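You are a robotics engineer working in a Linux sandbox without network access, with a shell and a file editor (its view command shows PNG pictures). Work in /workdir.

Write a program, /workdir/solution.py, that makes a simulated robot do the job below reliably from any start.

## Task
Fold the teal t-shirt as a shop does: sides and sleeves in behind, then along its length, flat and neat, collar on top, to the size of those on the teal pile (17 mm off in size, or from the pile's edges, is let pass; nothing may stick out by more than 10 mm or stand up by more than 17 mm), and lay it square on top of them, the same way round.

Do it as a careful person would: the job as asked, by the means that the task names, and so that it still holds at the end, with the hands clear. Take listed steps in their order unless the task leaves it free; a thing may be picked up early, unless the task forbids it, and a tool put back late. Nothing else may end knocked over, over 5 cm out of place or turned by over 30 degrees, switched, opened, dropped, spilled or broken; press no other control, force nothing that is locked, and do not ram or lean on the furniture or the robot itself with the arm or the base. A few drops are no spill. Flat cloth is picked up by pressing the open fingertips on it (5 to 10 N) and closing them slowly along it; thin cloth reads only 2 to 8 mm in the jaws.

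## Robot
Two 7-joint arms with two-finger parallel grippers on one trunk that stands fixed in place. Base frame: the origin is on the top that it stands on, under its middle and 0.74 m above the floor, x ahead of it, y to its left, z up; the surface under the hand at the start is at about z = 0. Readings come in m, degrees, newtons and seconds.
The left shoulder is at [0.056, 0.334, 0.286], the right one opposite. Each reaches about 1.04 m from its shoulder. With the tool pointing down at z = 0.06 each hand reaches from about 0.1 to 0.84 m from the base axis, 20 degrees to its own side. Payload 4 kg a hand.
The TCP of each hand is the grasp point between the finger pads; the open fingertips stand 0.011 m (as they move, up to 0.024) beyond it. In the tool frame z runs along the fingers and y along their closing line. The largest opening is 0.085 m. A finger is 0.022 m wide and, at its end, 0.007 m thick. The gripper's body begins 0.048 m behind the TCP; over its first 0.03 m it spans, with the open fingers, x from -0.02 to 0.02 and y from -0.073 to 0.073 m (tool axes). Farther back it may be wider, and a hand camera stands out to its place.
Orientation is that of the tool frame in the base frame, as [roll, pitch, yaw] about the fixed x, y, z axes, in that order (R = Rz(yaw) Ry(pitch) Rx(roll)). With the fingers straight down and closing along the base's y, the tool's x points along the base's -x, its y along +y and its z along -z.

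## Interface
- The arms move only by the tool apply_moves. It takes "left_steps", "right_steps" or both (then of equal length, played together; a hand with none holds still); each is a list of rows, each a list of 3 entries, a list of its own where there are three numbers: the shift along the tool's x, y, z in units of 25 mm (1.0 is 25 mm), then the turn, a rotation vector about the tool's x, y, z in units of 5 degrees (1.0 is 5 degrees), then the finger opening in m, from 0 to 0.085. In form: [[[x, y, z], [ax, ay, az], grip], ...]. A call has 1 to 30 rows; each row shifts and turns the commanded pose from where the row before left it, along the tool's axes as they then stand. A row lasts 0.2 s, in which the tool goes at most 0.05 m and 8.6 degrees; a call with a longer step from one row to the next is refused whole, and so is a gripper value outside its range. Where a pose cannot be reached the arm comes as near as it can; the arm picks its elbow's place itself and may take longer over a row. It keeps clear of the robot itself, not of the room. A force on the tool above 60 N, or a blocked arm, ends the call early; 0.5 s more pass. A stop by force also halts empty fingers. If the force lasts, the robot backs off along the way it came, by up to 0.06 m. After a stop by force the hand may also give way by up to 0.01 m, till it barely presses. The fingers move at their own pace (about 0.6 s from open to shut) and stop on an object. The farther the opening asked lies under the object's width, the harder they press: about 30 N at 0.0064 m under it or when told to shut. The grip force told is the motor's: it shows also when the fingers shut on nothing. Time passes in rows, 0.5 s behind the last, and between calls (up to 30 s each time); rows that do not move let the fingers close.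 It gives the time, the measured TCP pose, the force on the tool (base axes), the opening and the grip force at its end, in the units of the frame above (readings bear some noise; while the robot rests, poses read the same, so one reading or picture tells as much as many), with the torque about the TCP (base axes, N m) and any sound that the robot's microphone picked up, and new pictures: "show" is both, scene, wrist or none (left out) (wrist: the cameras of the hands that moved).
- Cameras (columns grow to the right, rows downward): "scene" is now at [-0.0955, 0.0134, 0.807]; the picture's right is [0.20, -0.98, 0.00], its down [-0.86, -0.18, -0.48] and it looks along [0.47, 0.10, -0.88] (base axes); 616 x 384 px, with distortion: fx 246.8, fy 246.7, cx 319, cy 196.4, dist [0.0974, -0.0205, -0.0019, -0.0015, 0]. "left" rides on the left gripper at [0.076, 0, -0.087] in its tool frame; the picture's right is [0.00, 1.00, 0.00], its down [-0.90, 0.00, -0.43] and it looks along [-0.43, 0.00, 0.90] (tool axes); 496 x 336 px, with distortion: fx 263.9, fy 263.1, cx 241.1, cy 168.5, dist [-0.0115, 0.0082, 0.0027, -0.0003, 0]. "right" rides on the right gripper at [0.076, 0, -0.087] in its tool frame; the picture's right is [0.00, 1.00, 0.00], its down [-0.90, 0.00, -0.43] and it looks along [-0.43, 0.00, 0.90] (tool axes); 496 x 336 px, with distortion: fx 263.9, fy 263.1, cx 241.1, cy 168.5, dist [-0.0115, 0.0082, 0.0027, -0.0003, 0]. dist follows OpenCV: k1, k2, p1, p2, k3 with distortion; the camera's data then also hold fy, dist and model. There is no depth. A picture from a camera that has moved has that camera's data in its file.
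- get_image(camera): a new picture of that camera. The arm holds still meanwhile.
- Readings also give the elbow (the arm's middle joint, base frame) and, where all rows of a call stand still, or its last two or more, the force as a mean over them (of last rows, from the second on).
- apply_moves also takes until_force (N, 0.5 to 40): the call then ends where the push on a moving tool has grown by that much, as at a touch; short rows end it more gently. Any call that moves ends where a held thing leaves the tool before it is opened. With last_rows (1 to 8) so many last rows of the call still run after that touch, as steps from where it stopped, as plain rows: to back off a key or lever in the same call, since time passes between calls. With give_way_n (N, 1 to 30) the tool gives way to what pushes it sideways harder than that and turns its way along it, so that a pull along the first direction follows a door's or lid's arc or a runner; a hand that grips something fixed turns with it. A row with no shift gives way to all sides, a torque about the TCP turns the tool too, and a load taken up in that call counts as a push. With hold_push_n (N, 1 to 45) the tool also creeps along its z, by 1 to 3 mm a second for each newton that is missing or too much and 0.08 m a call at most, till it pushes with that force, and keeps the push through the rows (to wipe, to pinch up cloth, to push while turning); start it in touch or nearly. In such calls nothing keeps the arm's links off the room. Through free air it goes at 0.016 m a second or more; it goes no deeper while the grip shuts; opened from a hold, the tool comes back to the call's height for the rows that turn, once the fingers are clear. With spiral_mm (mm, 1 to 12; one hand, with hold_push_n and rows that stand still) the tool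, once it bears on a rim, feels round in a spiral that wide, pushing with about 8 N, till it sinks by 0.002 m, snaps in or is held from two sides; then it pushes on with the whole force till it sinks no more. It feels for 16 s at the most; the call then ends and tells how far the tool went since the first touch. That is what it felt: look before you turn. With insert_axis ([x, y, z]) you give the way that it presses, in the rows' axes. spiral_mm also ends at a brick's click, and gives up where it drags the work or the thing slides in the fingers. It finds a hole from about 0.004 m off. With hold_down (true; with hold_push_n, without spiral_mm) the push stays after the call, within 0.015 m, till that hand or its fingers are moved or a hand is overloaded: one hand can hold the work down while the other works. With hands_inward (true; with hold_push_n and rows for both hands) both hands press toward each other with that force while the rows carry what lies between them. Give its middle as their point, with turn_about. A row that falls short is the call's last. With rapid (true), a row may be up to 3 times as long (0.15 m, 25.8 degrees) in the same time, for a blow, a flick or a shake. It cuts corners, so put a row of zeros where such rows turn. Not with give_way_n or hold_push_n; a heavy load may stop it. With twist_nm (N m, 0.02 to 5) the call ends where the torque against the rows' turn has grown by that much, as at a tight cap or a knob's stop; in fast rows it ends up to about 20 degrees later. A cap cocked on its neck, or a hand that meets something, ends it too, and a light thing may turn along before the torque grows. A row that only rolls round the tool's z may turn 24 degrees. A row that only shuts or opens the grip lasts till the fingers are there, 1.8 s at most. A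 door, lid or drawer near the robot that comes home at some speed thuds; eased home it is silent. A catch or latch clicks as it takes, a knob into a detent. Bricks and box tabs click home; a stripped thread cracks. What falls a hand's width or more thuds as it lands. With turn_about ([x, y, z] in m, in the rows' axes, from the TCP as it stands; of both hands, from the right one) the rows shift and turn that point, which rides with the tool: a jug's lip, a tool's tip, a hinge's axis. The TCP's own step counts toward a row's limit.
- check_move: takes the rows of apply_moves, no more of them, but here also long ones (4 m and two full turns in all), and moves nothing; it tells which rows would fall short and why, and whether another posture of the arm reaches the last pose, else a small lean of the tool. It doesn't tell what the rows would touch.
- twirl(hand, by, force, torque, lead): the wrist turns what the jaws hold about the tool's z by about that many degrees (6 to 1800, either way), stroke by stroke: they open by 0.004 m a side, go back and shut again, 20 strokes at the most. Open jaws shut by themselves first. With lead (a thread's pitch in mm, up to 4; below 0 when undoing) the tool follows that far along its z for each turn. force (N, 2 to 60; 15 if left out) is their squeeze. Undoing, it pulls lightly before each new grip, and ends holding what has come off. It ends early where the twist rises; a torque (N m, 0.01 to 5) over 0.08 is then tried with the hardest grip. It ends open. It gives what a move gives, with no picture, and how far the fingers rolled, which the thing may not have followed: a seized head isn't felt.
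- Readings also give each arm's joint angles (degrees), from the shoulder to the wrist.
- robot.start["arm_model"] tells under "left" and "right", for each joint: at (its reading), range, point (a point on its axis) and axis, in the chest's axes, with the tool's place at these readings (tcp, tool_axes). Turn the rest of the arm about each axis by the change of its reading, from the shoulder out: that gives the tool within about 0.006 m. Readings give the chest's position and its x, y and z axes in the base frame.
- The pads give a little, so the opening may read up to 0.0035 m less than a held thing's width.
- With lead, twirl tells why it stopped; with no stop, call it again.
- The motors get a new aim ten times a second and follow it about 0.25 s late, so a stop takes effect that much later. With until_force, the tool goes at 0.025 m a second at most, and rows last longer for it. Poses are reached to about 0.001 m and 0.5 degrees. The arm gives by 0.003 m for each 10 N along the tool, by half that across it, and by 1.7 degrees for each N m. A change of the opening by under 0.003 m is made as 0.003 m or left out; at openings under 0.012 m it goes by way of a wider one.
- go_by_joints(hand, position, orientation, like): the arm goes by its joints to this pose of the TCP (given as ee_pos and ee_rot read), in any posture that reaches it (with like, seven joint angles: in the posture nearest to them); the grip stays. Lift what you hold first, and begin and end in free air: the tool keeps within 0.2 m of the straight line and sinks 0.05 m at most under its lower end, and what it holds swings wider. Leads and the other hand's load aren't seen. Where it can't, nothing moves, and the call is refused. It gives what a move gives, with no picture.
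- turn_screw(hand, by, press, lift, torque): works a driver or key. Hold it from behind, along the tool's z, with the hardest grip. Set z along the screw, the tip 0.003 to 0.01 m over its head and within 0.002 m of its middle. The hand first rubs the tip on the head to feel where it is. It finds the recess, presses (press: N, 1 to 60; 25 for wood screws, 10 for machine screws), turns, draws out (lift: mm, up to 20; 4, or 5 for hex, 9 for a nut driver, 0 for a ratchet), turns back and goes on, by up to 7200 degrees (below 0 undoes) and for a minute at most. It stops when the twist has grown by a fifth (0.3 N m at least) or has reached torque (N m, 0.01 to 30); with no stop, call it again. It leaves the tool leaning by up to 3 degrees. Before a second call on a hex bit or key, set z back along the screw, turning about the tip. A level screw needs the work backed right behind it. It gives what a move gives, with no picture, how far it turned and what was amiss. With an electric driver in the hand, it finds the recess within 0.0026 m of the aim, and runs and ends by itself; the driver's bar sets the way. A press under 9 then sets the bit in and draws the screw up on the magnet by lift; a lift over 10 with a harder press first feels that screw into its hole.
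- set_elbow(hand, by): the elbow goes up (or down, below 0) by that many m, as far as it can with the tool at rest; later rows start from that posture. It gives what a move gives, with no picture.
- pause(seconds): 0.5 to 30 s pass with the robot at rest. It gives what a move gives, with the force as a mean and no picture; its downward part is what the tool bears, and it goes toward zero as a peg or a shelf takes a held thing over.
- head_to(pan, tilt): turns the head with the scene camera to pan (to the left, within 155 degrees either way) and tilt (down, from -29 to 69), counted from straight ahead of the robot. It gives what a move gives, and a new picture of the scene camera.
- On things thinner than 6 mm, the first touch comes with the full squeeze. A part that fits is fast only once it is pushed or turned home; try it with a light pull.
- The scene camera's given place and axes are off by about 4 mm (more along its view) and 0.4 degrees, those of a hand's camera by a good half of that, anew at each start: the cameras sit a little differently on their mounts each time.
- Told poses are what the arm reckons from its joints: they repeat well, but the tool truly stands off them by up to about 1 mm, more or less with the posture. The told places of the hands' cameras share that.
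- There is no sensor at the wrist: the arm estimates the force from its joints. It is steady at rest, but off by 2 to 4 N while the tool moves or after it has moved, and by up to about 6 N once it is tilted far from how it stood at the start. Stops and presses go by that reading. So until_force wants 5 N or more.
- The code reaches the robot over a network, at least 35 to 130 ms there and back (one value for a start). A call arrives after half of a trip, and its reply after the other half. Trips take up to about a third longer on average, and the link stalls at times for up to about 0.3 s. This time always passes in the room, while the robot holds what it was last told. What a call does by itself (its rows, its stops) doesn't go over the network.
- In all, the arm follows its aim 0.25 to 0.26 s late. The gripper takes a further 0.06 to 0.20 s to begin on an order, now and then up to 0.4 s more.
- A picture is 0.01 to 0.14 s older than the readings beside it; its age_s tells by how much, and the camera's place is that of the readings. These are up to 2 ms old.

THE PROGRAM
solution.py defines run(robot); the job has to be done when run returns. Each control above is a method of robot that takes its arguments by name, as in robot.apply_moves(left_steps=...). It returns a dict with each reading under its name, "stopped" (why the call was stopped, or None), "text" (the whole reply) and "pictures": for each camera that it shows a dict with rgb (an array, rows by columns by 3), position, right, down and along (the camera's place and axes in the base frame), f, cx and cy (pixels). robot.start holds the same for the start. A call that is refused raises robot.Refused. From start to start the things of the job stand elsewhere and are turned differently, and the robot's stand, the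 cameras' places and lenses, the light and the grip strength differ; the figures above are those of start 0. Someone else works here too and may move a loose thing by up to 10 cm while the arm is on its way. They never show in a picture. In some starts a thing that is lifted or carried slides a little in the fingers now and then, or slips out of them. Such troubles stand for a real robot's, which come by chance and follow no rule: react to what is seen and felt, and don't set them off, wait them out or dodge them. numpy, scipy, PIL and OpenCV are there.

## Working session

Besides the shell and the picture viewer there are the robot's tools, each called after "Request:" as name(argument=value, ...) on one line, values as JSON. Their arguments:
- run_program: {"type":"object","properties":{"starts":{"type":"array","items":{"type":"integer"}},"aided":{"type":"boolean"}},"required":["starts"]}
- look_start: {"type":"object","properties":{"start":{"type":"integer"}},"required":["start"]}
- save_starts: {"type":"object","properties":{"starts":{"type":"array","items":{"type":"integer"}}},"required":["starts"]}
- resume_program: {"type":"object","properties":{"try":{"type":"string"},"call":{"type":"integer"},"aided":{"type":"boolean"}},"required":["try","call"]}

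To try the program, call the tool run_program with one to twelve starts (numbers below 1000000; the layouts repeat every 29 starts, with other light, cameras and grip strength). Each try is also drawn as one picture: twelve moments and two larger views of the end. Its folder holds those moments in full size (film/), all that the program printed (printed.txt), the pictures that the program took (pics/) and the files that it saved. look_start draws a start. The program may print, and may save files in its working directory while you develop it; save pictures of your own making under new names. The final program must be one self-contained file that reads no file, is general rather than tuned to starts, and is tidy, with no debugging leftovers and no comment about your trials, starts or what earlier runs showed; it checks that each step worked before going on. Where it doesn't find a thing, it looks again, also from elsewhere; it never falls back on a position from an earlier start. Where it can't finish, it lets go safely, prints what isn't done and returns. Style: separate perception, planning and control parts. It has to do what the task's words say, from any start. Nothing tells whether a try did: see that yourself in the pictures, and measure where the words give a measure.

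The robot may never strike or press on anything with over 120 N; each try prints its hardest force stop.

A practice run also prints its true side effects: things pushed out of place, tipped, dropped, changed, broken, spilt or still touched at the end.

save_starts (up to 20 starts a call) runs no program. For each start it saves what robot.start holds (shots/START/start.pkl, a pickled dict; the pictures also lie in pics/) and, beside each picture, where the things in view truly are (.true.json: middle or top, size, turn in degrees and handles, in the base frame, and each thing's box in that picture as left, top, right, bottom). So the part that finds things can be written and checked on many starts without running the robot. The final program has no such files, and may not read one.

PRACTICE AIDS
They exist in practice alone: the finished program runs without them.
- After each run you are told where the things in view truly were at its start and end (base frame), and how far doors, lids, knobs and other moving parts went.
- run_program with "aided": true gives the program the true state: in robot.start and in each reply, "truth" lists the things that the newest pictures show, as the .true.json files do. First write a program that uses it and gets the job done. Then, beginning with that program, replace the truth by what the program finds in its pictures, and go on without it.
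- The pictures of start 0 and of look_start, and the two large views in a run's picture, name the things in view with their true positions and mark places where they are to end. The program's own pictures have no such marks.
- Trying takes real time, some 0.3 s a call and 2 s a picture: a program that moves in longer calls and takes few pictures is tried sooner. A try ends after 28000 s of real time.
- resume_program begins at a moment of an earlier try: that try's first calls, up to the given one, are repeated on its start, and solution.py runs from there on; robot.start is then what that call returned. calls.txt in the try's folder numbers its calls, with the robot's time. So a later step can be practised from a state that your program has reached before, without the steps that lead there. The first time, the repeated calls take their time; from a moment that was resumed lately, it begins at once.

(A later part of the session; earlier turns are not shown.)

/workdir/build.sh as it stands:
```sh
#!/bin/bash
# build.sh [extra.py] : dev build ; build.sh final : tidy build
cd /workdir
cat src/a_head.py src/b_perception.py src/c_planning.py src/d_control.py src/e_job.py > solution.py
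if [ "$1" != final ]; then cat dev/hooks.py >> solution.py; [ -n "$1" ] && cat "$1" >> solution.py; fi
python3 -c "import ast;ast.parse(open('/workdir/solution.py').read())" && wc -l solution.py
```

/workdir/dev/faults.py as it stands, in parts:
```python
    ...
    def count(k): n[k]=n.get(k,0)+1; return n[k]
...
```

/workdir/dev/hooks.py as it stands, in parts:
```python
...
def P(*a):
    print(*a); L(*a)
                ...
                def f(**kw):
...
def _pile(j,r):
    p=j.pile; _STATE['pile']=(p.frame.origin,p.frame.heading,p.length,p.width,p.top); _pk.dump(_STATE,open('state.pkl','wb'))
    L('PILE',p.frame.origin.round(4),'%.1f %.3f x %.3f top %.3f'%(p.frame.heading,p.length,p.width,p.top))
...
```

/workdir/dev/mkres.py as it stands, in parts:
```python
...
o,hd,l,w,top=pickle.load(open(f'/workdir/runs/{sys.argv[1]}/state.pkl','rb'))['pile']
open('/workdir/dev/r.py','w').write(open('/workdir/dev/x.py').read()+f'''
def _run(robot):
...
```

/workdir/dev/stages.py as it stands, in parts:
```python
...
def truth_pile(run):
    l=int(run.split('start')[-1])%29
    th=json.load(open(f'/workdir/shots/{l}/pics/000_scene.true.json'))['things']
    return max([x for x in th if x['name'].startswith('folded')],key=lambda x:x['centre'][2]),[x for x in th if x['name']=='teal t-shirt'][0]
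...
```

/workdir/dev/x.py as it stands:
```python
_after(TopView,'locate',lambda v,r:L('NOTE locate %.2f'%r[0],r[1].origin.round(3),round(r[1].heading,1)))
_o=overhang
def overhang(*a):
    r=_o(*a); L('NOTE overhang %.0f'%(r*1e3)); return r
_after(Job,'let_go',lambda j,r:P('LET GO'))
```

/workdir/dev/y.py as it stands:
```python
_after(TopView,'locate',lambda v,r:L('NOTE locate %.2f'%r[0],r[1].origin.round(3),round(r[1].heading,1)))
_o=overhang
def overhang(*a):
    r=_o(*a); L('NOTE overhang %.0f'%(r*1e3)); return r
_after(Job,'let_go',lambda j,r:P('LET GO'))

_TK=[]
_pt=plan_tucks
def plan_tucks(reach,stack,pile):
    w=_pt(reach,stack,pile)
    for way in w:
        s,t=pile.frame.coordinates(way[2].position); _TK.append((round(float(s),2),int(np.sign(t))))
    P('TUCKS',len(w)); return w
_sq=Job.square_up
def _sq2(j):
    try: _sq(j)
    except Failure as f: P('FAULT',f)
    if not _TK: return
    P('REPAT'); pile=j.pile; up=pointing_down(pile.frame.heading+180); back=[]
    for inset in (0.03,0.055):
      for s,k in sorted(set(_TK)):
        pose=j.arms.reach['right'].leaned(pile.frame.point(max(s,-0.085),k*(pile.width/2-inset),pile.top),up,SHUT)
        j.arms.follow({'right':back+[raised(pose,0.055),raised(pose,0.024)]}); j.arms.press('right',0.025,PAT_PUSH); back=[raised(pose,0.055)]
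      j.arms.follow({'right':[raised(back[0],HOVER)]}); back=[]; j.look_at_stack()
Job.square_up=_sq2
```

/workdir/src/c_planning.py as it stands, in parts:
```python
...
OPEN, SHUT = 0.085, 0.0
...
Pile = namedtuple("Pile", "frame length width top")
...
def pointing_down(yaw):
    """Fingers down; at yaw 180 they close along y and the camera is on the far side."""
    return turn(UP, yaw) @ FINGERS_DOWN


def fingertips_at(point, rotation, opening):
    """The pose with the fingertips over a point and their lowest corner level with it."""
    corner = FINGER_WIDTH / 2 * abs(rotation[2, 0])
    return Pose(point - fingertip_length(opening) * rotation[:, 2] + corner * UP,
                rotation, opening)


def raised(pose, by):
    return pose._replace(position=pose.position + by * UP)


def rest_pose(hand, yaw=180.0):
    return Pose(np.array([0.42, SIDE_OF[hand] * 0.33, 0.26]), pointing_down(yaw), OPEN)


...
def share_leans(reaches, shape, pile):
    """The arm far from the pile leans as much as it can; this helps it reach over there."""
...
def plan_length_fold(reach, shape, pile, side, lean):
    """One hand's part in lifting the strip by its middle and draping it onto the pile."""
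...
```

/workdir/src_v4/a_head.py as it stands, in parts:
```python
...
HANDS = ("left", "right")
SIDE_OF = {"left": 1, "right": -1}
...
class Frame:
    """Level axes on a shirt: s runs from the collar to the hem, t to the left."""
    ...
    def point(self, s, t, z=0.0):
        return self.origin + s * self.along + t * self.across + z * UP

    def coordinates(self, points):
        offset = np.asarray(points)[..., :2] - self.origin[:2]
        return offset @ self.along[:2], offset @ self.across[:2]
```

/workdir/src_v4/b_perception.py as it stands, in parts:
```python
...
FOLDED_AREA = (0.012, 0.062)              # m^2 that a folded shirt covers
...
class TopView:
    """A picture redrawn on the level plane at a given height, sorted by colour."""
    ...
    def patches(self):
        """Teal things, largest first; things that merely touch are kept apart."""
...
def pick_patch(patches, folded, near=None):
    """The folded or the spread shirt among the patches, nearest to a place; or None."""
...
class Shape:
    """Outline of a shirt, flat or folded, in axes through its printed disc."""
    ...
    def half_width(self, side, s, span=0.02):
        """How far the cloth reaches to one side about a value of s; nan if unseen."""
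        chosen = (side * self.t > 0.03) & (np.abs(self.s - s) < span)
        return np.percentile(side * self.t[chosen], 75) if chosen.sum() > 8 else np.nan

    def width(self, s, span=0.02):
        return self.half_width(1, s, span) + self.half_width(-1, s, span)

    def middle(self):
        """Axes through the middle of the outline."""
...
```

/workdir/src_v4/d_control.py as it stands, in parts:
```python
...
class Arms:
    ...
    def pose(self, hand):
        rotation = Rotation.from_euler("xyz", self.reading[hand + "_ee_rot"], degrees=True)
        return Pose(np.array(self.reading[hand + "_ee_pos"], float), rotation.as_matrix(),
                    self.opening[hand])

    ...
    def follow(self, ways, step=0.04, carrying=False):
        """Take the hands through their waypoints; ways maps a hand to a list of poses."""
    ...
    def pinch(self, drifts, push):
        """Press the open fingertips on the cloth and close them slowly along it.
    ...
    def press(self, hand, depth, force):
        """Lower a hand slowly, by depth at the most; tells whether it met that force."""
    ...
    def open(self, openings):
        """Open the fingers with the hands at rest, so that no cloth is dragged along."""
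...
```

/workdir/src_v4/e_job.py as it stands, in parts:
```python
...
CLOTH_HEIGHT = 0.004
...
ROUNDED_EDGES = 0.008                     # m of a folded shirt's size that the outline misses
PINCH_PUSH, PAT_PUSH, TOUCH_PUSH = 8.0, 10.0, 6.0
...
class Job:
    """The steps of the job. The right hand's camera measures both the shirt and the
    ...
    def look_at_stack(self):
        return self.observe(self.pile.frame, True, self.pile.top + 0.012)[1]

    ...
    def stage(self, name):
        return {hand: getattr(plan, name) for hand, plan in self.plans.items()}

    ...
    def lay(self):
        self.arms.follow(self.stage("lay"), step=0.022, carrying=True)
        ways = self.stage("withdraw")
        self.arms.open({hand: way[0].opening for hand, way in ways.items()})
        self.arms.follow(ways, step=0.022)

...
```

View /workdir/viz/b.png

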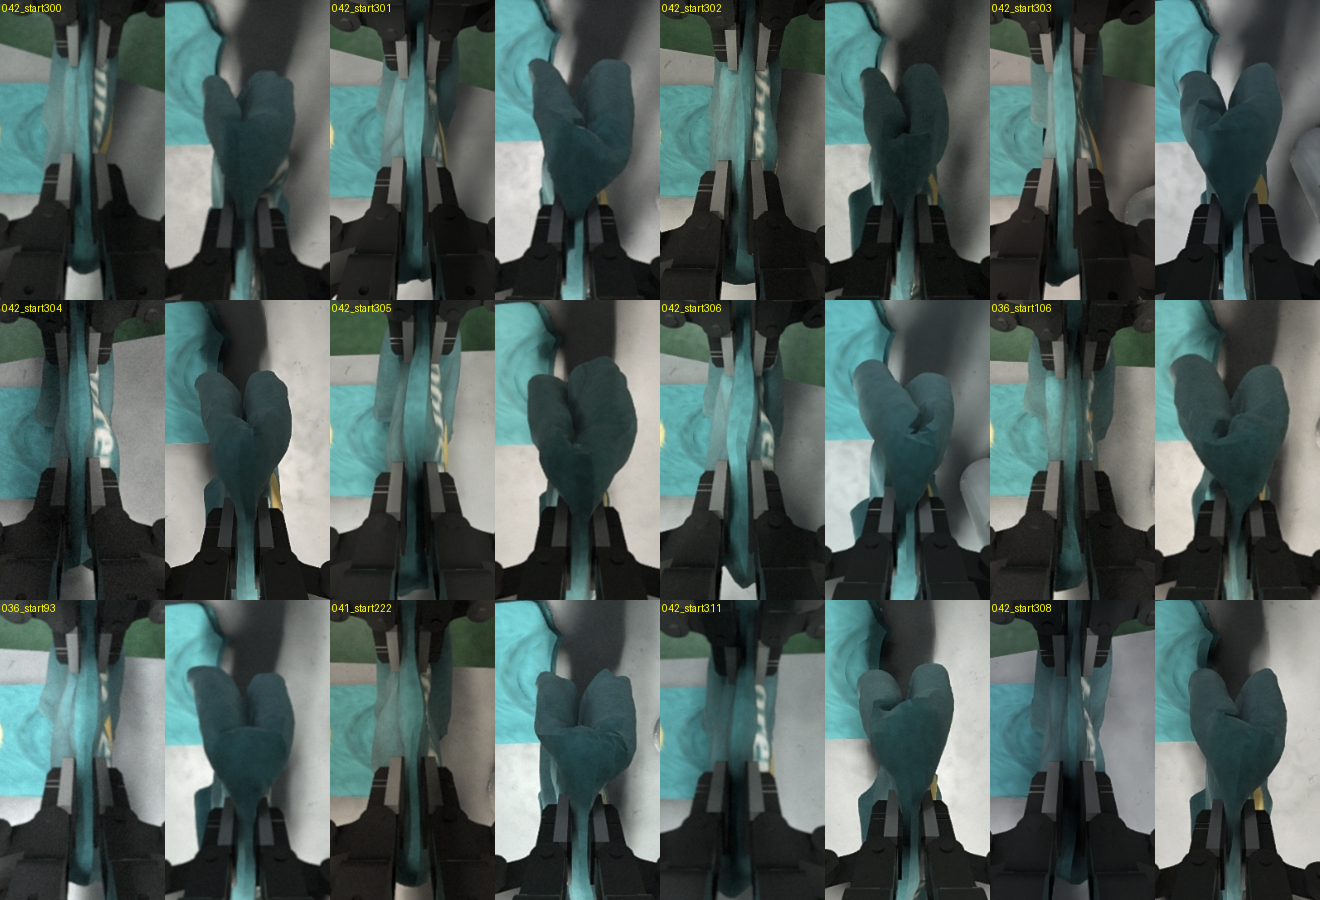

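```bash
cd /workdir && cp solution.py dev/final_042.py && sed -n 30,58p runs/042_start306/calls.txt; head -3 runs/042_start306/calls.txt; cat dev/res.py | head -30; cat dev/apex.py | head; grep -v "^ " runs/041_start222/log.txt | sed -n 52,75p | cut -c1-120; grep TRUE runs/041_start222/log.txt | tail -1
```

```text
30 80.3 s get_image
31 80.5 s get_image
32 82.7 s apply_moves
33 86.3 s apply_moves
34 88.4 s apply_moves
35 91.6 s apply_moves
36 92.7 s apply_moves
37 95.2 s apply_moves
38 98.7 s apply_moves
39 100.7 s apply_moves
40 103.4 s apply_moves
41 103.4 s get_image
42 107.1 s apply_moves
43 107.2 s get_image
44 110.0 s apply_moves
45 113.1 s apply_moves
46 113.2 s get_image
47 113.3 s get_image
48 115.1 s apply_moves
49 124.1 s apply_moves
50 130.0 s apply_moves
51 130.1 s get_image
52 130.2 s get_image
53 135.9 s apply_moves
54 137.0 s apply_moves
55 139.2 s apply_moves
56 143.4 s apply_moves
57 146.4 s apply_moves
58 146.4 s get_image
1 9.6 s go_by_joints
2 19.6 s go_by_joints
3 21.6 s apply_moves
import sys,glob; sys.path.insert(0,'/workdir/dev')
from common import *
runs=sys.argv[1:] or [sorted(glob.glob('/workdir/runs/*'))[-1]]
out=[]
for R in runs:
    r=sorted(glob.glob(R+'/pics/*_right.png')); l=sorted(glob.glob(R+'/pics/*_left.png'))
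    im=pileview(loadpic(r[-1]),(0.383,-0.374),94,0.058,res=0.0008)
    raw=pileview(loadpic(r[-1]),(0.383,-0.374),94,0.058,res=0.001,size=(1,1)).astype(float)
    m=((raw[...,1:].min(-1)-raw[...,0])/(raw[...,1:].max(-1)+10)>0.22)
    print(R,[ (160-i,160-np.where(m[i])[0][0],160-np.where(m[i])[0][-1]) for i in range(60,241,30) if m[i].any()].__repr__().replace('np.int64',''), 160-np.where(m.any(1))[0][[0,-1]])
    o=[cv2.resize(loadpic(x)['rgb'],(590,400)) for x in (l[-1],l[-2])]
    o[0]=o[0][::-1,::-1]
    out.append(np.hstack([im[:400,:400]]+o))
save('/workdir/viz/a.png',np.vstack(out))
import sys; sys.path.insert(0,'/workdir/dev')
from stages import *
rows=[]
for n in sys.argv[2:]:
    run=f'/workdir/runs/{sys.argv[1]}_start{n}'; pl,sh=truth_pile(run)
    fs=sorted(glob.glob(run+'/pics/*.png')); i=max(k for k,f in enumerate(fs) if 'scene' in f)
    r=[cv2.resize(pileview(loadpic(f),pl['centre'],pl['yaw'],0.042,res=0.001,half=0.25),(260,260),interpolation=cv2.INTER_AREA) for f in fs[i:i+3]]
    rows.append(np.vstack(r))
save('/workdir/viz/a.png',np.hstack(rows))
NOTE overhang 5
#42 [238] t=103.9 apply_moves persist/fold_onto_pile/look_at_pile/observe/follow stop=None
#43 get_image persist/fold_onto_pile/look_at_pile/observe/from_hand 
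PILE [ 0.3642 -0.4014  0.    ] 2.5 0.227 x 0.189 top 0.042
#44 [241] t=105.9 apply_moves persist/fold_onto_pile/rest/follow stop=None
#45 [243] t=109.2 apply_moves persist/fold_onto_pile/lift/follow stop=None
#46 get_image persist/fold_onto_pile/lift/check_shirt_unmoved/hand_views/from_hand 
#47 get_image persist/fold_onto_pile/lift/check_shirt_unmoved/hand_views/from_hand 
NOTE contra 0.0
NOTE contra 0.0
NOTE locate 0.87 [ 0.251 -0.003  0.   ] -0.7
NOTE locate 0.91 [0.251 0.007 0.   ] -0.7
#48 [248] t=111.4 apply_moves persist/fold_onto_pile/lift/follow stop=None
#49 [313] t=119.8 apply_moves persist/fold_onto_pile/lift/pinch stop=None
#50 [356] t=125.5 apply_moves persist/fold_onto_pile/lift/follow stop=None
#51 get_image persist/fold_onto_pile/follow_pile/hand_views/from_hand 
#52 get_image persist/fold_onto_pile/follow_pile/hand_views/from_hand 
NOTE locate 0.97 [ 0.366 -0.405  0.   ] 2.5
NOTE locate 0.97 [ 0.366 -0.399  0.   ] 2.5
#53 [408] t=131.9 apply_moves persist/fold_onto_pile/lay/follow stop=None
#54 [417] t=133.1 apply_moves persist/fold_onto_pile/lay/open stop=None
#55 [425] t=136.0 apply_moves persist/fold_onto_pile/lay/follow stop=None
#56 [428] t=140.2 apply_moves persist/fold_onto_pile/follow stop=None
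#57 [430] t=143.2 apply_moves persist/pat_down/look_at_stack/observe/follow stop=None
     TRUE {'name': 'teal t-shirt', 'centre': [0.365, -0.399, 0.052], 'corners': [[0.465, -0.476, 0.056], [0.453, -0.306, 0.051], [0.255, -0.316, 0.051], [0.269, -0.497, 0.063]], 'top_z': 0.073, 'own_corners': [[0.264, -0.464, 0.046], [0.254, -0.335, 0.046], [0.321, -0.415, 0.046], [0.315, -0.359, 0.054]], 'lies_open': 0.28, 'neck': [0.252, -0.411, 0.043]}
```

Request:
save_starts(starts=[306])

```text
shots/306: start.pkl, pics/000_scene.true.json, pics/000_right.true.json, pics/000_left.true.json
```

```bash
cd /workdir && cat dev/common.py | head -30; cat > dev/mkfold.py <<'E'
# mkfold.py RUN body_file : harness that resumes in the length fold of RUN
import sys,glob,pickle
run='/workdir/runs/'+sys.argv[1]; st=int(run.split('start')[-1])
L=sorted(glob.glob(run+'/pics/*_left.png')); n=int(L[-2].split('/')[-1][:3])
R=[f for f in sorted(glob.glob(run+'/pics/*_right.png')) if int(f.split('/')[-1][:3])<n]
open('/workdir/dev/r.py','w').write(open('/workdir/dev/x.py').read()+f'''
def _load(f):
    import json
    from PIL import Image
    p=json.load(open(f[:-4]+'.json')); p['rgb']=np.array(Image.open(f).convert('RGB')); return p
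def _setup(robot):
    s0=_pk.load(open('/workdir/shots/{st}/start.pkl','rb'))
    class F: start=s0
    j=Job(F); j.robot=j.arms.robot=j.cameras.robot=robot; j.arms.reading=robot.start
    for h in HANDS: j.arms.opening[h]=OPEN if robot.start[h+'_finger_gap']>0.07 else SHUT
    g=j.cameras.gains['right']
    def view(f,l):
        p=_load(f); p['rgb']=p['rgb']*g; return TopView(p,l)
    j.shirt_view=view({R[-2]!r},CLOTH_HEIGHT); j.shirt=Shape(pick_patch(j.shirt_view.patches(),False))
    j.pile_view=view({R[-1]!r},0.031); pa=[p for p in j.pile_view.patches() if FOLDED_AREA[0]<p.area<FOLDED_AREA[1]]
    sh=Shape(min(pa,key=lambda p:p.centre[1]))
    j.pile=Pile(sh.middle(),sh.length+ROUNDED_EDGES,sh.width((sh.collar+sh.end)/2,sh.length/3)+ROUNDED_EDGES,0.042); _pile(j,0)
    leans=share_leans(j.arms.reach,j.shirt,j.pile)
    j.plans={{h:plan_length_fold(j.arms.reach[h],j.shirt,j.pile,SIDE_OF[h],leans[h]) for h in HANDS}}
    return j
def _tr(j,tag,fr):
    r=j.robot.get_image(camera='scene'); t=[x for x in r['truth'] if x.get('name')=='teal t-shirt']
    if not t: P(tag,'unseen'); return
    t=t[0]; pts=np.array(t['own_corners'][:2]+[t['neck']]+[j.arms.pose(h).position for h in ('right','left')]); s,u=fr.coordinates(pts)
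    P('%-8s'%tag,' | '.join('%s %4.0f %4.0f %3.0f'%(n,a*1e3,b*1e3,c*1e3) for n,a,b,c in zip(('hR','hL','neck','R','L'),s,u,pts[:,2])))
'''+open(sys.argv[2]).read())
E
cat > dev/body1.py <<'E'
def _run(robot):
    j=_setup(robot); A=j.arms; sf=j.shirt.frame; pf=j.pile.frame
    _tr(j,'hover',sf); A.follow(j.stage('touch')); A.pinch(j.stage('drift'),PINCH_PUSH); _tr(j,'pinched',sf)
    c=j.stage('carry')
    A.follow({h:w[:1] for h,w in c.items()},step=0.03); _tr(j,'up',sf)
    A.follow({h:w[1:] for h,w in c.items()},step=0.03); _tr(j,'apex',pf)
    c=j.stage('lay')
    for k in range(len(c['left'])):
        A.follow({h:w[k:k+1] for h,w in c.items()},step=0.022); _tr(j,'lay%d'%k,pf)
        if k<3: j.robot.get_image(camera='left'); j.robot.get_image(camera='right')
E
python3 dev/mkfold.py 042_start306 dev/body1.py && ./build.sh dev/r.py
```

```text
import pickle, json, numpy as np, cv2, os
def loadpic(path):
    p=json.load(open(path[:-4]+'.json'))
    p={k:(np.array(v) if isinstance(v,list) else v) for k,v in p.items()}
    p['rgb']=cv2.imread(path)[...,::-1].copy()
    return p
def project(p,P):
    P=np.asarray(P,float)-p['position']
    z=P@p['along']; x=P@p['right']/z; y=P@p['down']/z
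    k1,k2,p1,p2,k3=p['dist']; r2=x*x+y*y
    g=1+r2*(k1+r2*(k2+r2*k3))
    u=p['f']*(x*g+2*p1*x*y+p2*(r2+2*x*x))+p['cx']; v=p['fy']*(y*g+p1*(r2+2*y*y)+2*p2*x*y)+p['cy']
    bad=(z<=0.01)|(r2>3.2)
    return np.stack([np.where(bad,-1e4,u),np.where(bad,-1e4,v)],-1)
def topview(p,x0=0.0,x1=0.8,y0=-0.65,y1=0.45,res=0.001,z=0.002,grid=True):
    xs=np.arange(x1,x0,-res); ys=np.arange(y1,y0,-res)
    X,Y=np.meshgrid(xs,ys,indexing='ij')
    uv=project(p,np.stack([X,Y,np.full_like(X,z)],-1)).astype(np.float32)
    im=cv2.remap(p['rgb'],uv[...,0],uv[...,1],cv2.INTER_CUBIC)
    if grid:
        for x in np.arange(np.ceil(x0*10)/10,x1,0.1):
            r=int(round((x1-x)/res)); cv2.putText(im,f'{x:.1f}',(2,r),0,0.4,(255,0,0),1)
            for y in np.arange(np.ceil(y0*10)/10,y1,0.1):
                c=int(round((y1-y)/res)); cv2.drawMarker(im,(c,r),(255,0,0),cv2.MARKER_CROSS,7,1)
        for y in np.arange(np.ceil(y0*10)/10,y1,0.1):
            c=int(round((y1-y)/res)); cv2.putText(im,f'{y:.1f}',(c-10,12),0,0.4,(255,0,0),1)
    return im
def save(path,rgb): cv2.imwrite(path,rgb[...,::-1])
def pileview(p,C,yaw,z,res=0.0006,half=0.16,size=(0.229,0.189)):
    a=np.radians(yaw-90); u=np.array([np.cos(a),np.sin(a),0]); v=np.array([-u[1],u[0],0])
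1077 solution.py
```

Request:
resume_program(try="042_start306", call=47, aided=true)

```text
start 306: the program ran to its end; ended at 142 s after 24 calls; force stops 0; side effects: wash tee is still touched; picture: runs/044_start306/film.png
truly, at the start (base frame, m): teal t-shirt middle [0.357, -0.058, 0.002], its own corners (two of the hem, then the upper outer ends) [[0.595, -0.216, 0.002], [0.582, 0.117, 0.002], [0.233, 0.189, 0.003], [0.252, -0.315, 0.003]], the middle of its top edge [0.154, -0.066, 0.002], 100% lying open; folded teal t-shirt middle [0.362, -0.441, 0.031], turned 103.0 degrees; folded teal t-shirt middle [0.352, -0.454, 0.01], turned 101.0 degrees; dye lot cards box middle [0.565, 0.335, 0.03], turned -90.0 degrees; purple shade leaf middle [0.386, 0.445, 0.016], turned -91.0 degrees; orange shade leaf middle [0.312, 0.445, 0.016], turned -89.0 degrees; leaf rest middle [0.275, 0.445, 0.007], turned -90.0 degrees; blue shade leaf middle [0.238, 0.445, 0.016], turned -93.0 degrees
truly, at the end (base frame, m): teal t-shirt middle [0.366, -0.436, 0.057], its own corners (two of the hem, then the upper outer ends) [[0.301, -0.516, 0.043], [0.278, -0.352, 0.05], [0.349, -0.429, 0.062], [0.298, -0.422, 0.06]], the middle of its top edge [0.246, -0.465, 0.041], 29% lying open; folded teal t-shirt middle [0.362, -0.441, 0.031], turned 103.0 degrees; folded teal t-shirt middle [0.352, -0.454, 0.01], turned 100.0 degrees
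hover    hR  311  -37   2 | hL  309   39   1 | neck -114   -6   2 | R  112  -36 110 | L  113   40 114
pinched  hR  289  -36   2 | hL  285   41   2 | neck  -86   -5   2 | R  113  -36  28 | L  113   42  28
up       hR  122  -59  81 | hL  144   89  94 | neck   73   11  64 | R  113  -36 287 | L  113   48 286
apex     hR -123   15 108 | hL -107  164 122 | neck -167   87  90 | R -135   37 313 | L -136  121 314
lay0     hR -132  -55  95 | hL -121   87 104 | neck -172   13  81 | R -130  -34 301 | L -131   51 301
lay1     hR -131  -55  66 | hL -120   87  75 | neck -171   14  52 | R -130  -34 271 | L -131   51 272
lay2     hR -112  -59  43 | hL  -77   99  44 | neck -139    9   2 | R  -34  -34 178 | L  -37   51 179
lay3     hR  -99  -58  46 | hL  -75  108  44 | neck -132    5  17 | R   58  -35  85 | L   56   51  85
lay4     hR  -83  -58  43 | hL  -68  107  50 | neck -125    5  41 | R   83  -35  84 | L   80   51  85
```

```bash
cd /workdir && cat > dev/body2.py <<'E'
def _go(j):
    A=j.arms; sf=j.shirt.frame; pf=j.pile.frame
    A.follow(j.stage('touch')); A.pinch(j.stage('drift'),PINCH_PUSH); P('gaps',[A.reading[h+'_finger_gap'] for h in ('right','left')])
    A.follow(j.stage('carry'),step=0.03); _tr(j,'apex',pf)
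    j.lay(); _tr(j,'laid',pf); j.plans={}; A.follow({"left": [rest_pose("left", 90)]}); j.look_at_stack()
E
cat dev/body2.py - > dev/b.py <<'E'
MIDDLE_INSET=0.038
def _run(robot):
    j=_setup(robot); _go(j)
E
python3 dev/mkfold.py 042_start306 dev/b.py && ./build.sh dev/r.py
```

```text
1075 solution.py
```

Request:
resume_program(try="042_start306", call=47, aided=true)

```text
start 306: the program ran to its end; ended at 146 s after 11 calls; force stops 0; side effects: none; picture: runs/045_start306/film.png
truly, at the start (base frame, m): teal t-shirt middle [0.357, -0.058, 0.002], its own corners (two of the hem, then the upper outer ends) [[0.595, -0.216, 0.002], [0.582, 0.117, 0.002], [0.233, 0.189, 0.003], [0.252, -0.315, 0.003]], the middle of its top edge [0.154, -0.066, 0.002], 100% lying open; folded teal t-shirt middle [0.362, -0.441, 0.031], turned 103.0 degrees; folded teal t-shirt middle [0.352, -0.454, 0.01], turned 101.0 degrees; dye lot cards box middle [0.565, 0.335, 0.03], turned -90.0 degrees; purple shade leaf middle [0.386, 0.445, 0.016], turned -91.0 degrees; orange shade leaf middle [0.312, 0.445, 0.016], turned -89.0 degrees; leaf rest middle [0.275, 0.445, 0.007], turned -90.0 degrees; blue shade leaf middle [0.238, 0.445, 0.016], turned -93.0 degrees
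truly, at the end (base frame, m): teal t-shirt middle [0.365, -0.439, 0.057], its own corners (two of the hem, then the upper outer ends) [[0.308, -0.512, 0.046], [0.275, -0.39, 0.045], [0.322, -0.444, 0.062], [0.294, -0.43, 0.063]], the middle of its top edge [0.251, -0.477, 0.043], 30% lying open; purple shade leaf middle [0.386, 0.445, 0.016], turned -91.0 degrees; dye lot cards box middle [0.565, 0.335, 0.03], turned -90.0 degrees; orange shade leaf middle [0.312, 0.445, 0.016], turned -89.0 degrees; folded teal t-shirt middle [0.362, -0.441, 0.031], turned 103.0 degrees; leaf rest middle [0.275, 0.445, 0.007], turned -90.0 degrees; blue shade leaf middle [0.238, 0.445, 0.016], turned -93.0 degrees; folded teal t-shirt middle [0.352, -0.454, 0.01], turned 100.0 degrees; yellow shade leaf middle [0.164, 0.445, 0.016], turned -88.0 degrees; leaflet middle [0.559, 0.68, 0.133], turned -90.0 degrees; back cover middle [0.36, 0.68, 0.036], turned -90.0 degrees; cover rest middle [0.36, 0.68, 0.007], turned -90.0 degrees
gaps [0.0071, 0.008]
apex     hR -120    9 110 | hL -117  143 101 | neck -169   60  86 | R -137   22 313 | L -136  134 305
laid     hR  -76  -55  46 | hL  -80   71  45 | neck -123   -8  43 | R  104  -48 226 | L  105   65 226
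STACK s -122..110 t -103..108 disc -7 0 dh -0.9 | disc [362, -442] hd 12.5 col -115 len 230 L 105 102 93 79 R 101 100 90 77
  top 79 corners [(98, -75), (83, 84), (-116, 90), (-112, -97)]
```

```bash
cd /workdir && cat dev/body2.py - > dev/b.py <<'E'
def _run(robot):
    j=_setup(robot); A=j.arms; sh=j.shirt
    for h in HANDS:
        side=SIDE_OF[h]; rot=j.plans[h].hover[0].rotation
        for s in sh.end-np.array([0.012,0.034,0.056,0.078]):
            pose=fingertips_at(sh.frame.point(s,side*(sh.half_width(side,s,0.012)-0.006)),pointing_down(sh.frame.heading+90),SHUT)
            if h=='right' or True:
                o='left' if h=='right' else 'right'
                if s>sh.end-0.02: A.follow({o:[raised(j.plans[o].hover[0]._replace(position=j.plans[o].hover[0].position-side*0.2*sh.frame.across),0.08)]})
            A.follow({h:[raised(pose,0.04),raised(pose,0.012)]}); A.press(h,0.02,15); A.follow({h:[raised(pose,0.04)]})
        A.follow({h:[raised(j.plans[h].hover[0]._replace(position=j.plans[h].hover[0].position+side*0.2*sh.frame.across),0.08)]})
    A.follow(j.stage('hover')); _tr(j,'pressed',sh.frame); _go(j)
E
python3 dev/mkfold.py 042_start306 dev/b.py && ./build.sh dev/r.py
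```

```text
1084 solution.py
```

Request:
resume_program(try="042_start306", call=47, aided=true)

```text
start 306: the program ran to its end; ended at 184 s after 41 calls; force stops 0; side effects: none; picture: runs/046_start306/film.png
truly, at the start (base frame, m): teal t-shirt middle [0.357, -0.058, 0.002], its own corners (two of the hem, then the upper outer ends) [[0.595, -0.216, 0.002], [0.582, 0.117, 0.002], [0.233, 0.189, 0.003], [0.252, -0.315, 0.003]], the middle of its top edge [0.154, -0.066, 0.002], 100% lying open; folded teal t-shirt middle [0.362, -0.441, 0.031], turned 103.0 degrees; folded teal t-shirt middle [0.352, -0.454, 0.01], turned 101.0 degrees; dye lot cards box middle [0.565, 0.335, 0.03], turned -90.0 degrees; purple shade leaf middle [0.386, 0.445, 0.016], turned -91.0 degrees; orange shade leaf middle [0.312, 0.445, 0.016], turned -89.0 degrees; leaf rest middle [0.275, 0.445, 0.007], turned -90.0 degrees; blue shade leaf middle [0.238, 0.445, 0.016], turned -93.0 degrees
truly, at the end (base frame, m): teal t-shirt middle [0.367, -0.436, 0.057], its own corners (two of the hem, then the upper outer ends) [[0.302, -0.513, 0.044], [0.281, -0.39, 0.045], [0.336, -0.443, 0.064], [0.297, -0.419, 0.061]], the middle of its top edge [0.249, -0.465, 0.043], 30% lying open; dye lot cards box middle [0.565, 0.335, 0.03], turned -90.0 degrees; purple shade leaf middle [0.386, 0.445, 0.016], turned -91.0 degrees; orange shade leaf middle [0.312, 0.445, 0.016], turned -89.0 degrees; folded teal t-shirt middle [0.362, -0.441, 0.031], turned 103.0 degrees; leaf rest middle [0.275, 0.445, 0.007], turned -90.0 degrees; blue shade leaf middle [0.238, 0.445, 0.016], turned -93.0 degrees; folded teal t-shirt middle [0.352, -0.454, 0.01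], turned 100.0 degrees; yellow shade leaf middle [0.164, 0.445, 0.016], turned -88.0 degrees; leaflet middle [0.559, 0.68, 0.133], turned -90.0 degrees; back cover middle [0.36, 0.68, 0.036], turned -90.0 degrees; cover rest middle [0.36, 0.68, 0.007], turned -90.0 degrees
pressed  hR  313  -37   2 | hL  308   39   1 | neck -114   -6   2 | R  112  -37 110 | L  113   39 115
gaps [0.008, 0.008]
apex     hR -130   16 101 | hL -122  157 106 | neck -179   76  84 | R -139   36 309 | L -135  117 304
laid     hR  -82  -55  44 | hL  -74   70  45 | neck -122    4  43 | R  104  -35 226 | L  104   51 226
STACK s -121..110 t -96..105 disc -6 6 dh -1.5 | disc [362, -437] hd 11.8 col -116 len 231 L 97 96 90 76 R 101 100 92 82
  top 82 corners [(98, -79), (95, 81), (-109, 103), (-108, -93)]
```

```bash
cd /workdir && cat > dev/hem2.py <<'E'
import sys; sys.path.insert(0,'/workdir/dev')
from stages import truth_pile
import glob,re,os,ast
exec(open('/workdir/src/a_head.py').read())
rows=[]
for rn in sys.argv[1:]:
  for run in sorted(glob.glob(f'/workdir/runs/{rn}_*'),key=lambda r:int(r.split('start')[-1])):
    if not os.path.exists(run+'/log.txt'): continue
    lg=open(run+'/log.txt').read()
    if lg.count('\nSTACK')<1 or 'TRUE' not in lg: continue
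    i=lg.rfind('fold_onto_pile/lift/pinch'); 
    if i<0: continue
    T=lambda x:ast.literal_eval(x)
    before=T(re.findall(r'TRUE (.*)',lg[:i])[-1]); aft=re.findall(r'TRUE (.*)',lg[i:]); apex=T(aft[0]); end=T(aft[-1])
    ps=[np.array(T(x)) for x in re.findall(r' [lr] p=(\[.*?\])',lg[i:])[:4]]; gaps=re.findall(r'gap=([\d.]+)',lg[i:])[:2]
    def fr(l,r): d=l-r; return Frame((l+r)/2,np.degrees(np.arctan2(d[1],d[0]))-90)
    pl,sh=truth_pile(run); F=Frame(pl['centre'],pl['yaw']-90)
    b=fr(ps[0],ps[1]).coordinates(before['own_corners'][:2]); a=fr(ps[2],ps[3]).coordinates(apex['own_corners'][:2]); e=F.coordinates(end['own_corners'][:2])
    sl=re.findall(r'SHIRT .*? L (.*?) R (.*?) top',lg[:i])[-1]
    r=np.array([*b[1],*a[1],*a[0],*e[1]])*1e3; rows.append([*r,np.linalg.norm(ps[0]-ps[1])*1e3,ps[0][0]*1e3,ps[0][1]*1e3,F.heading-fr(ps[0],ps[1]).heading])
    print('%-13s'%os.path.basename(run),'table %4.0f %3.0f apex t %4.0f %3.0f s %3.0f %3.0f end %4.0f %3.0f'%tuple(r),'sep %.0f'%rows[-1][8],'gaps',*[int(float(g)*1e3) for g in gaps],'hemw',sl[0].split()[-1],sl[1].split()[-1])
r=np.array(rows); np.set_printoptions(linewidth=200,suppress=True,precision=2); print(r.mean(0).round()); print(r.std(0).round()); print(np.corrcoef(r.T)[[2,3,6,7]])
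E
python3 dev/hem2.py 035 036 041
```

```text
035_start87   table  -42  21 apex t  -64   9 s   9   4 end  -60  13 sep 87 gaps 8 6 hemw 105 82
035_start88   table  -44  22 apex t  -63  44 s   5   6 end  -56  54 sep 87 gaps 6 8 hemw 90 98
035_start89   table  -39  29 apex t  -54  30 s  21   5 end  -37  40 sep 85 gaps 7 7 hemw 85 92
035_start91   table  -50   6 apex t  -61  45 s  12  10 end  -63  45 sep 81 gaps 8 8 hemw 86 98
035_start92   table  -45  28 apex t  -54  52 s   5   2 end  -39  47 sep 80 gaps 7 8 hemw 86 99
035_start93   table  -34  21 apex t  -56  48 s  18  14 end  -39  56 sep 74 gaps 8 8 hemw 90 87
035_start96   table  -36  20 apex t  -47  48 s   4   9 end  -38  41 sep 75 gaps 8 8 hemw 101 78
035_start99   table  -50  30 apex t  -62  39 s  11  15 end  -58  40 sep 82 gaps 8 8 hemw 80 91
035_start100  table  -51  24 apex t  -75  45 s  -2  -1 end  -77  52 sep 76 gaps 8 7 hemw 86 93
035_start101  table  -32  12 apex t  -56   8 s   5  25 end  -45  16 sep 73 gaps 7 8 hemw 76 86
035_start114  table  -26  32 apex t  -20  27 s  17  19 end  -23  28 sep 85 gaps 8 8 hemw 90 78
035_start115  table  -47  16 apex t  -50  35 s   7   2 end  -39  37 sep 74 gaps 8 7 hemw 88 80
036_start87   table  -34  13 apex t  -43  37 s   9  10 end  -47  47 sep 73 gaps 8 7 hemw 99 81
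036_start89   table  -39  17 apex t  -65  18 s   9   6 end  -62  26 sep 76 gaps 7 6 hemw 87 87
036_start91   table  -37   6 apex t  -54  39 s  20   8 end  -48  46 sep 79 gaps 8 8 hemw 89 86
036_start93   table  -73  10 apex t  -74  23 s  17  20 end  -82  26 sep 79 gaps 7 8 hemw 83 92
036_start100  table  -32  24 apex t  -55  61 s  20  16 end  -46  68 sep 74 gaps 9 8 hemw 84 92
036_start102  table  -48  18 apex t  -57  67 s  12  14 end  -60  48 sep 81 gaps 8 7 hemw 86 92
036_start103  table  -43  10 apex t  -67  26 s  14  20 end  -63  30 sep 79 gaps 9 6 hemw 88 88
036_start104  table  -39   7 apex t  -51  30 s   9  12 end  -58  26 sep 72 gaps 8 8 hemw 83 86
036_start105  table  -41  18 apex t  -54  27 s   4   8 end  -40  33 sep 79 gaps 7 8 hemw 88 91
036_start106  table  -40  14 apex t  -85  47 s  14  17 end  -99  43 sep 76 gaps 8 7 hemw 81 86
036_start108  table  -37  20 apex t  -54  42 s  20   9 end  -38  49 sep 83 gaps 7 7 hemw 85 88
041_start107  table  -46  19 apex t  -71  36 s   8  15 end  -73  37 sep 84 gaps 8 7 hemw 91 96
041_start203  table  -40  23 apex t  -51  65 s  12  14 end  -38  60 sep 81 gaps 8 7 hemw 96 89
041_start206  table  -37  10 apex t  -70  26 s  -1  15 end  -57  32 sep 78 gaps 7 8 hemw 80 95
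041_start212  table  -63  18 apex t  -74  44 s  13   4 end  -62  29 sep 87 gaps 6 8 hemw 87 93
041_start222  table  -54  39 apex t  -63  51 s   2   5 end  -61  69 sep 81 gaps 8 7 hemw 93 88
041_start240  table  -40  26 apex t  -51  47 s   7   5 end  -38  42 sep 80 gaps 7 7 hemw 95 91
041_start258  table  -32   2 apex t  -57  37 s   7  21 end  -61  43 sep 74 gaps 8 8 hemw 81 82
041_start267  table  -45  19 apex t  -58  29 s  14   4 end  -46  31 sep 81 gaps 7 8 hemw 88 95
[-42.  18. -59.  38.  10.  11. -53.  40.  79. 401.  55.   2.]
[ 9.  8. 12. 14.  6.  6. 16. 13.  4. 38. 47.  7.]
[[ 0.59  0.21  1.    0.04  0.2   0.05  0.86  0.04 -0.08 -0.21  0.22 -0.11]
 [-0.08  0.28  0.04  1.    0.08 -0.15  0.05  0.85 -0.01 -0.27  0.06  0.11]
 [ 0.53  0.33  0.86  0.05  0.16 -0.15  1.    0.08  0.03  0.05  0.08 -0.14]
 [ 0.04  0.35  0.04  0.85  0.05 -0.16  0.08  1.   -0.09 -0.3   0.12  0.17]]
```

```bash
cd /workdir && cat dev/x.py - > dev/y.py <<'E'
MIDDLE_INSET=0.042
_psf=plan_side_fold
def plan_side_fold(reach, point, frame, side, second):
    d=_psf(reach, point, frame, side, second)
    if frame.coordinates(point)[0]>0.15:
        p=d.lay[1]; d.lay[1]=p._replace(position=p.position-0.02*side*frame.across)
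    return d
E
./build.sh dev/y.py
```

```text
1049 solution.py
```

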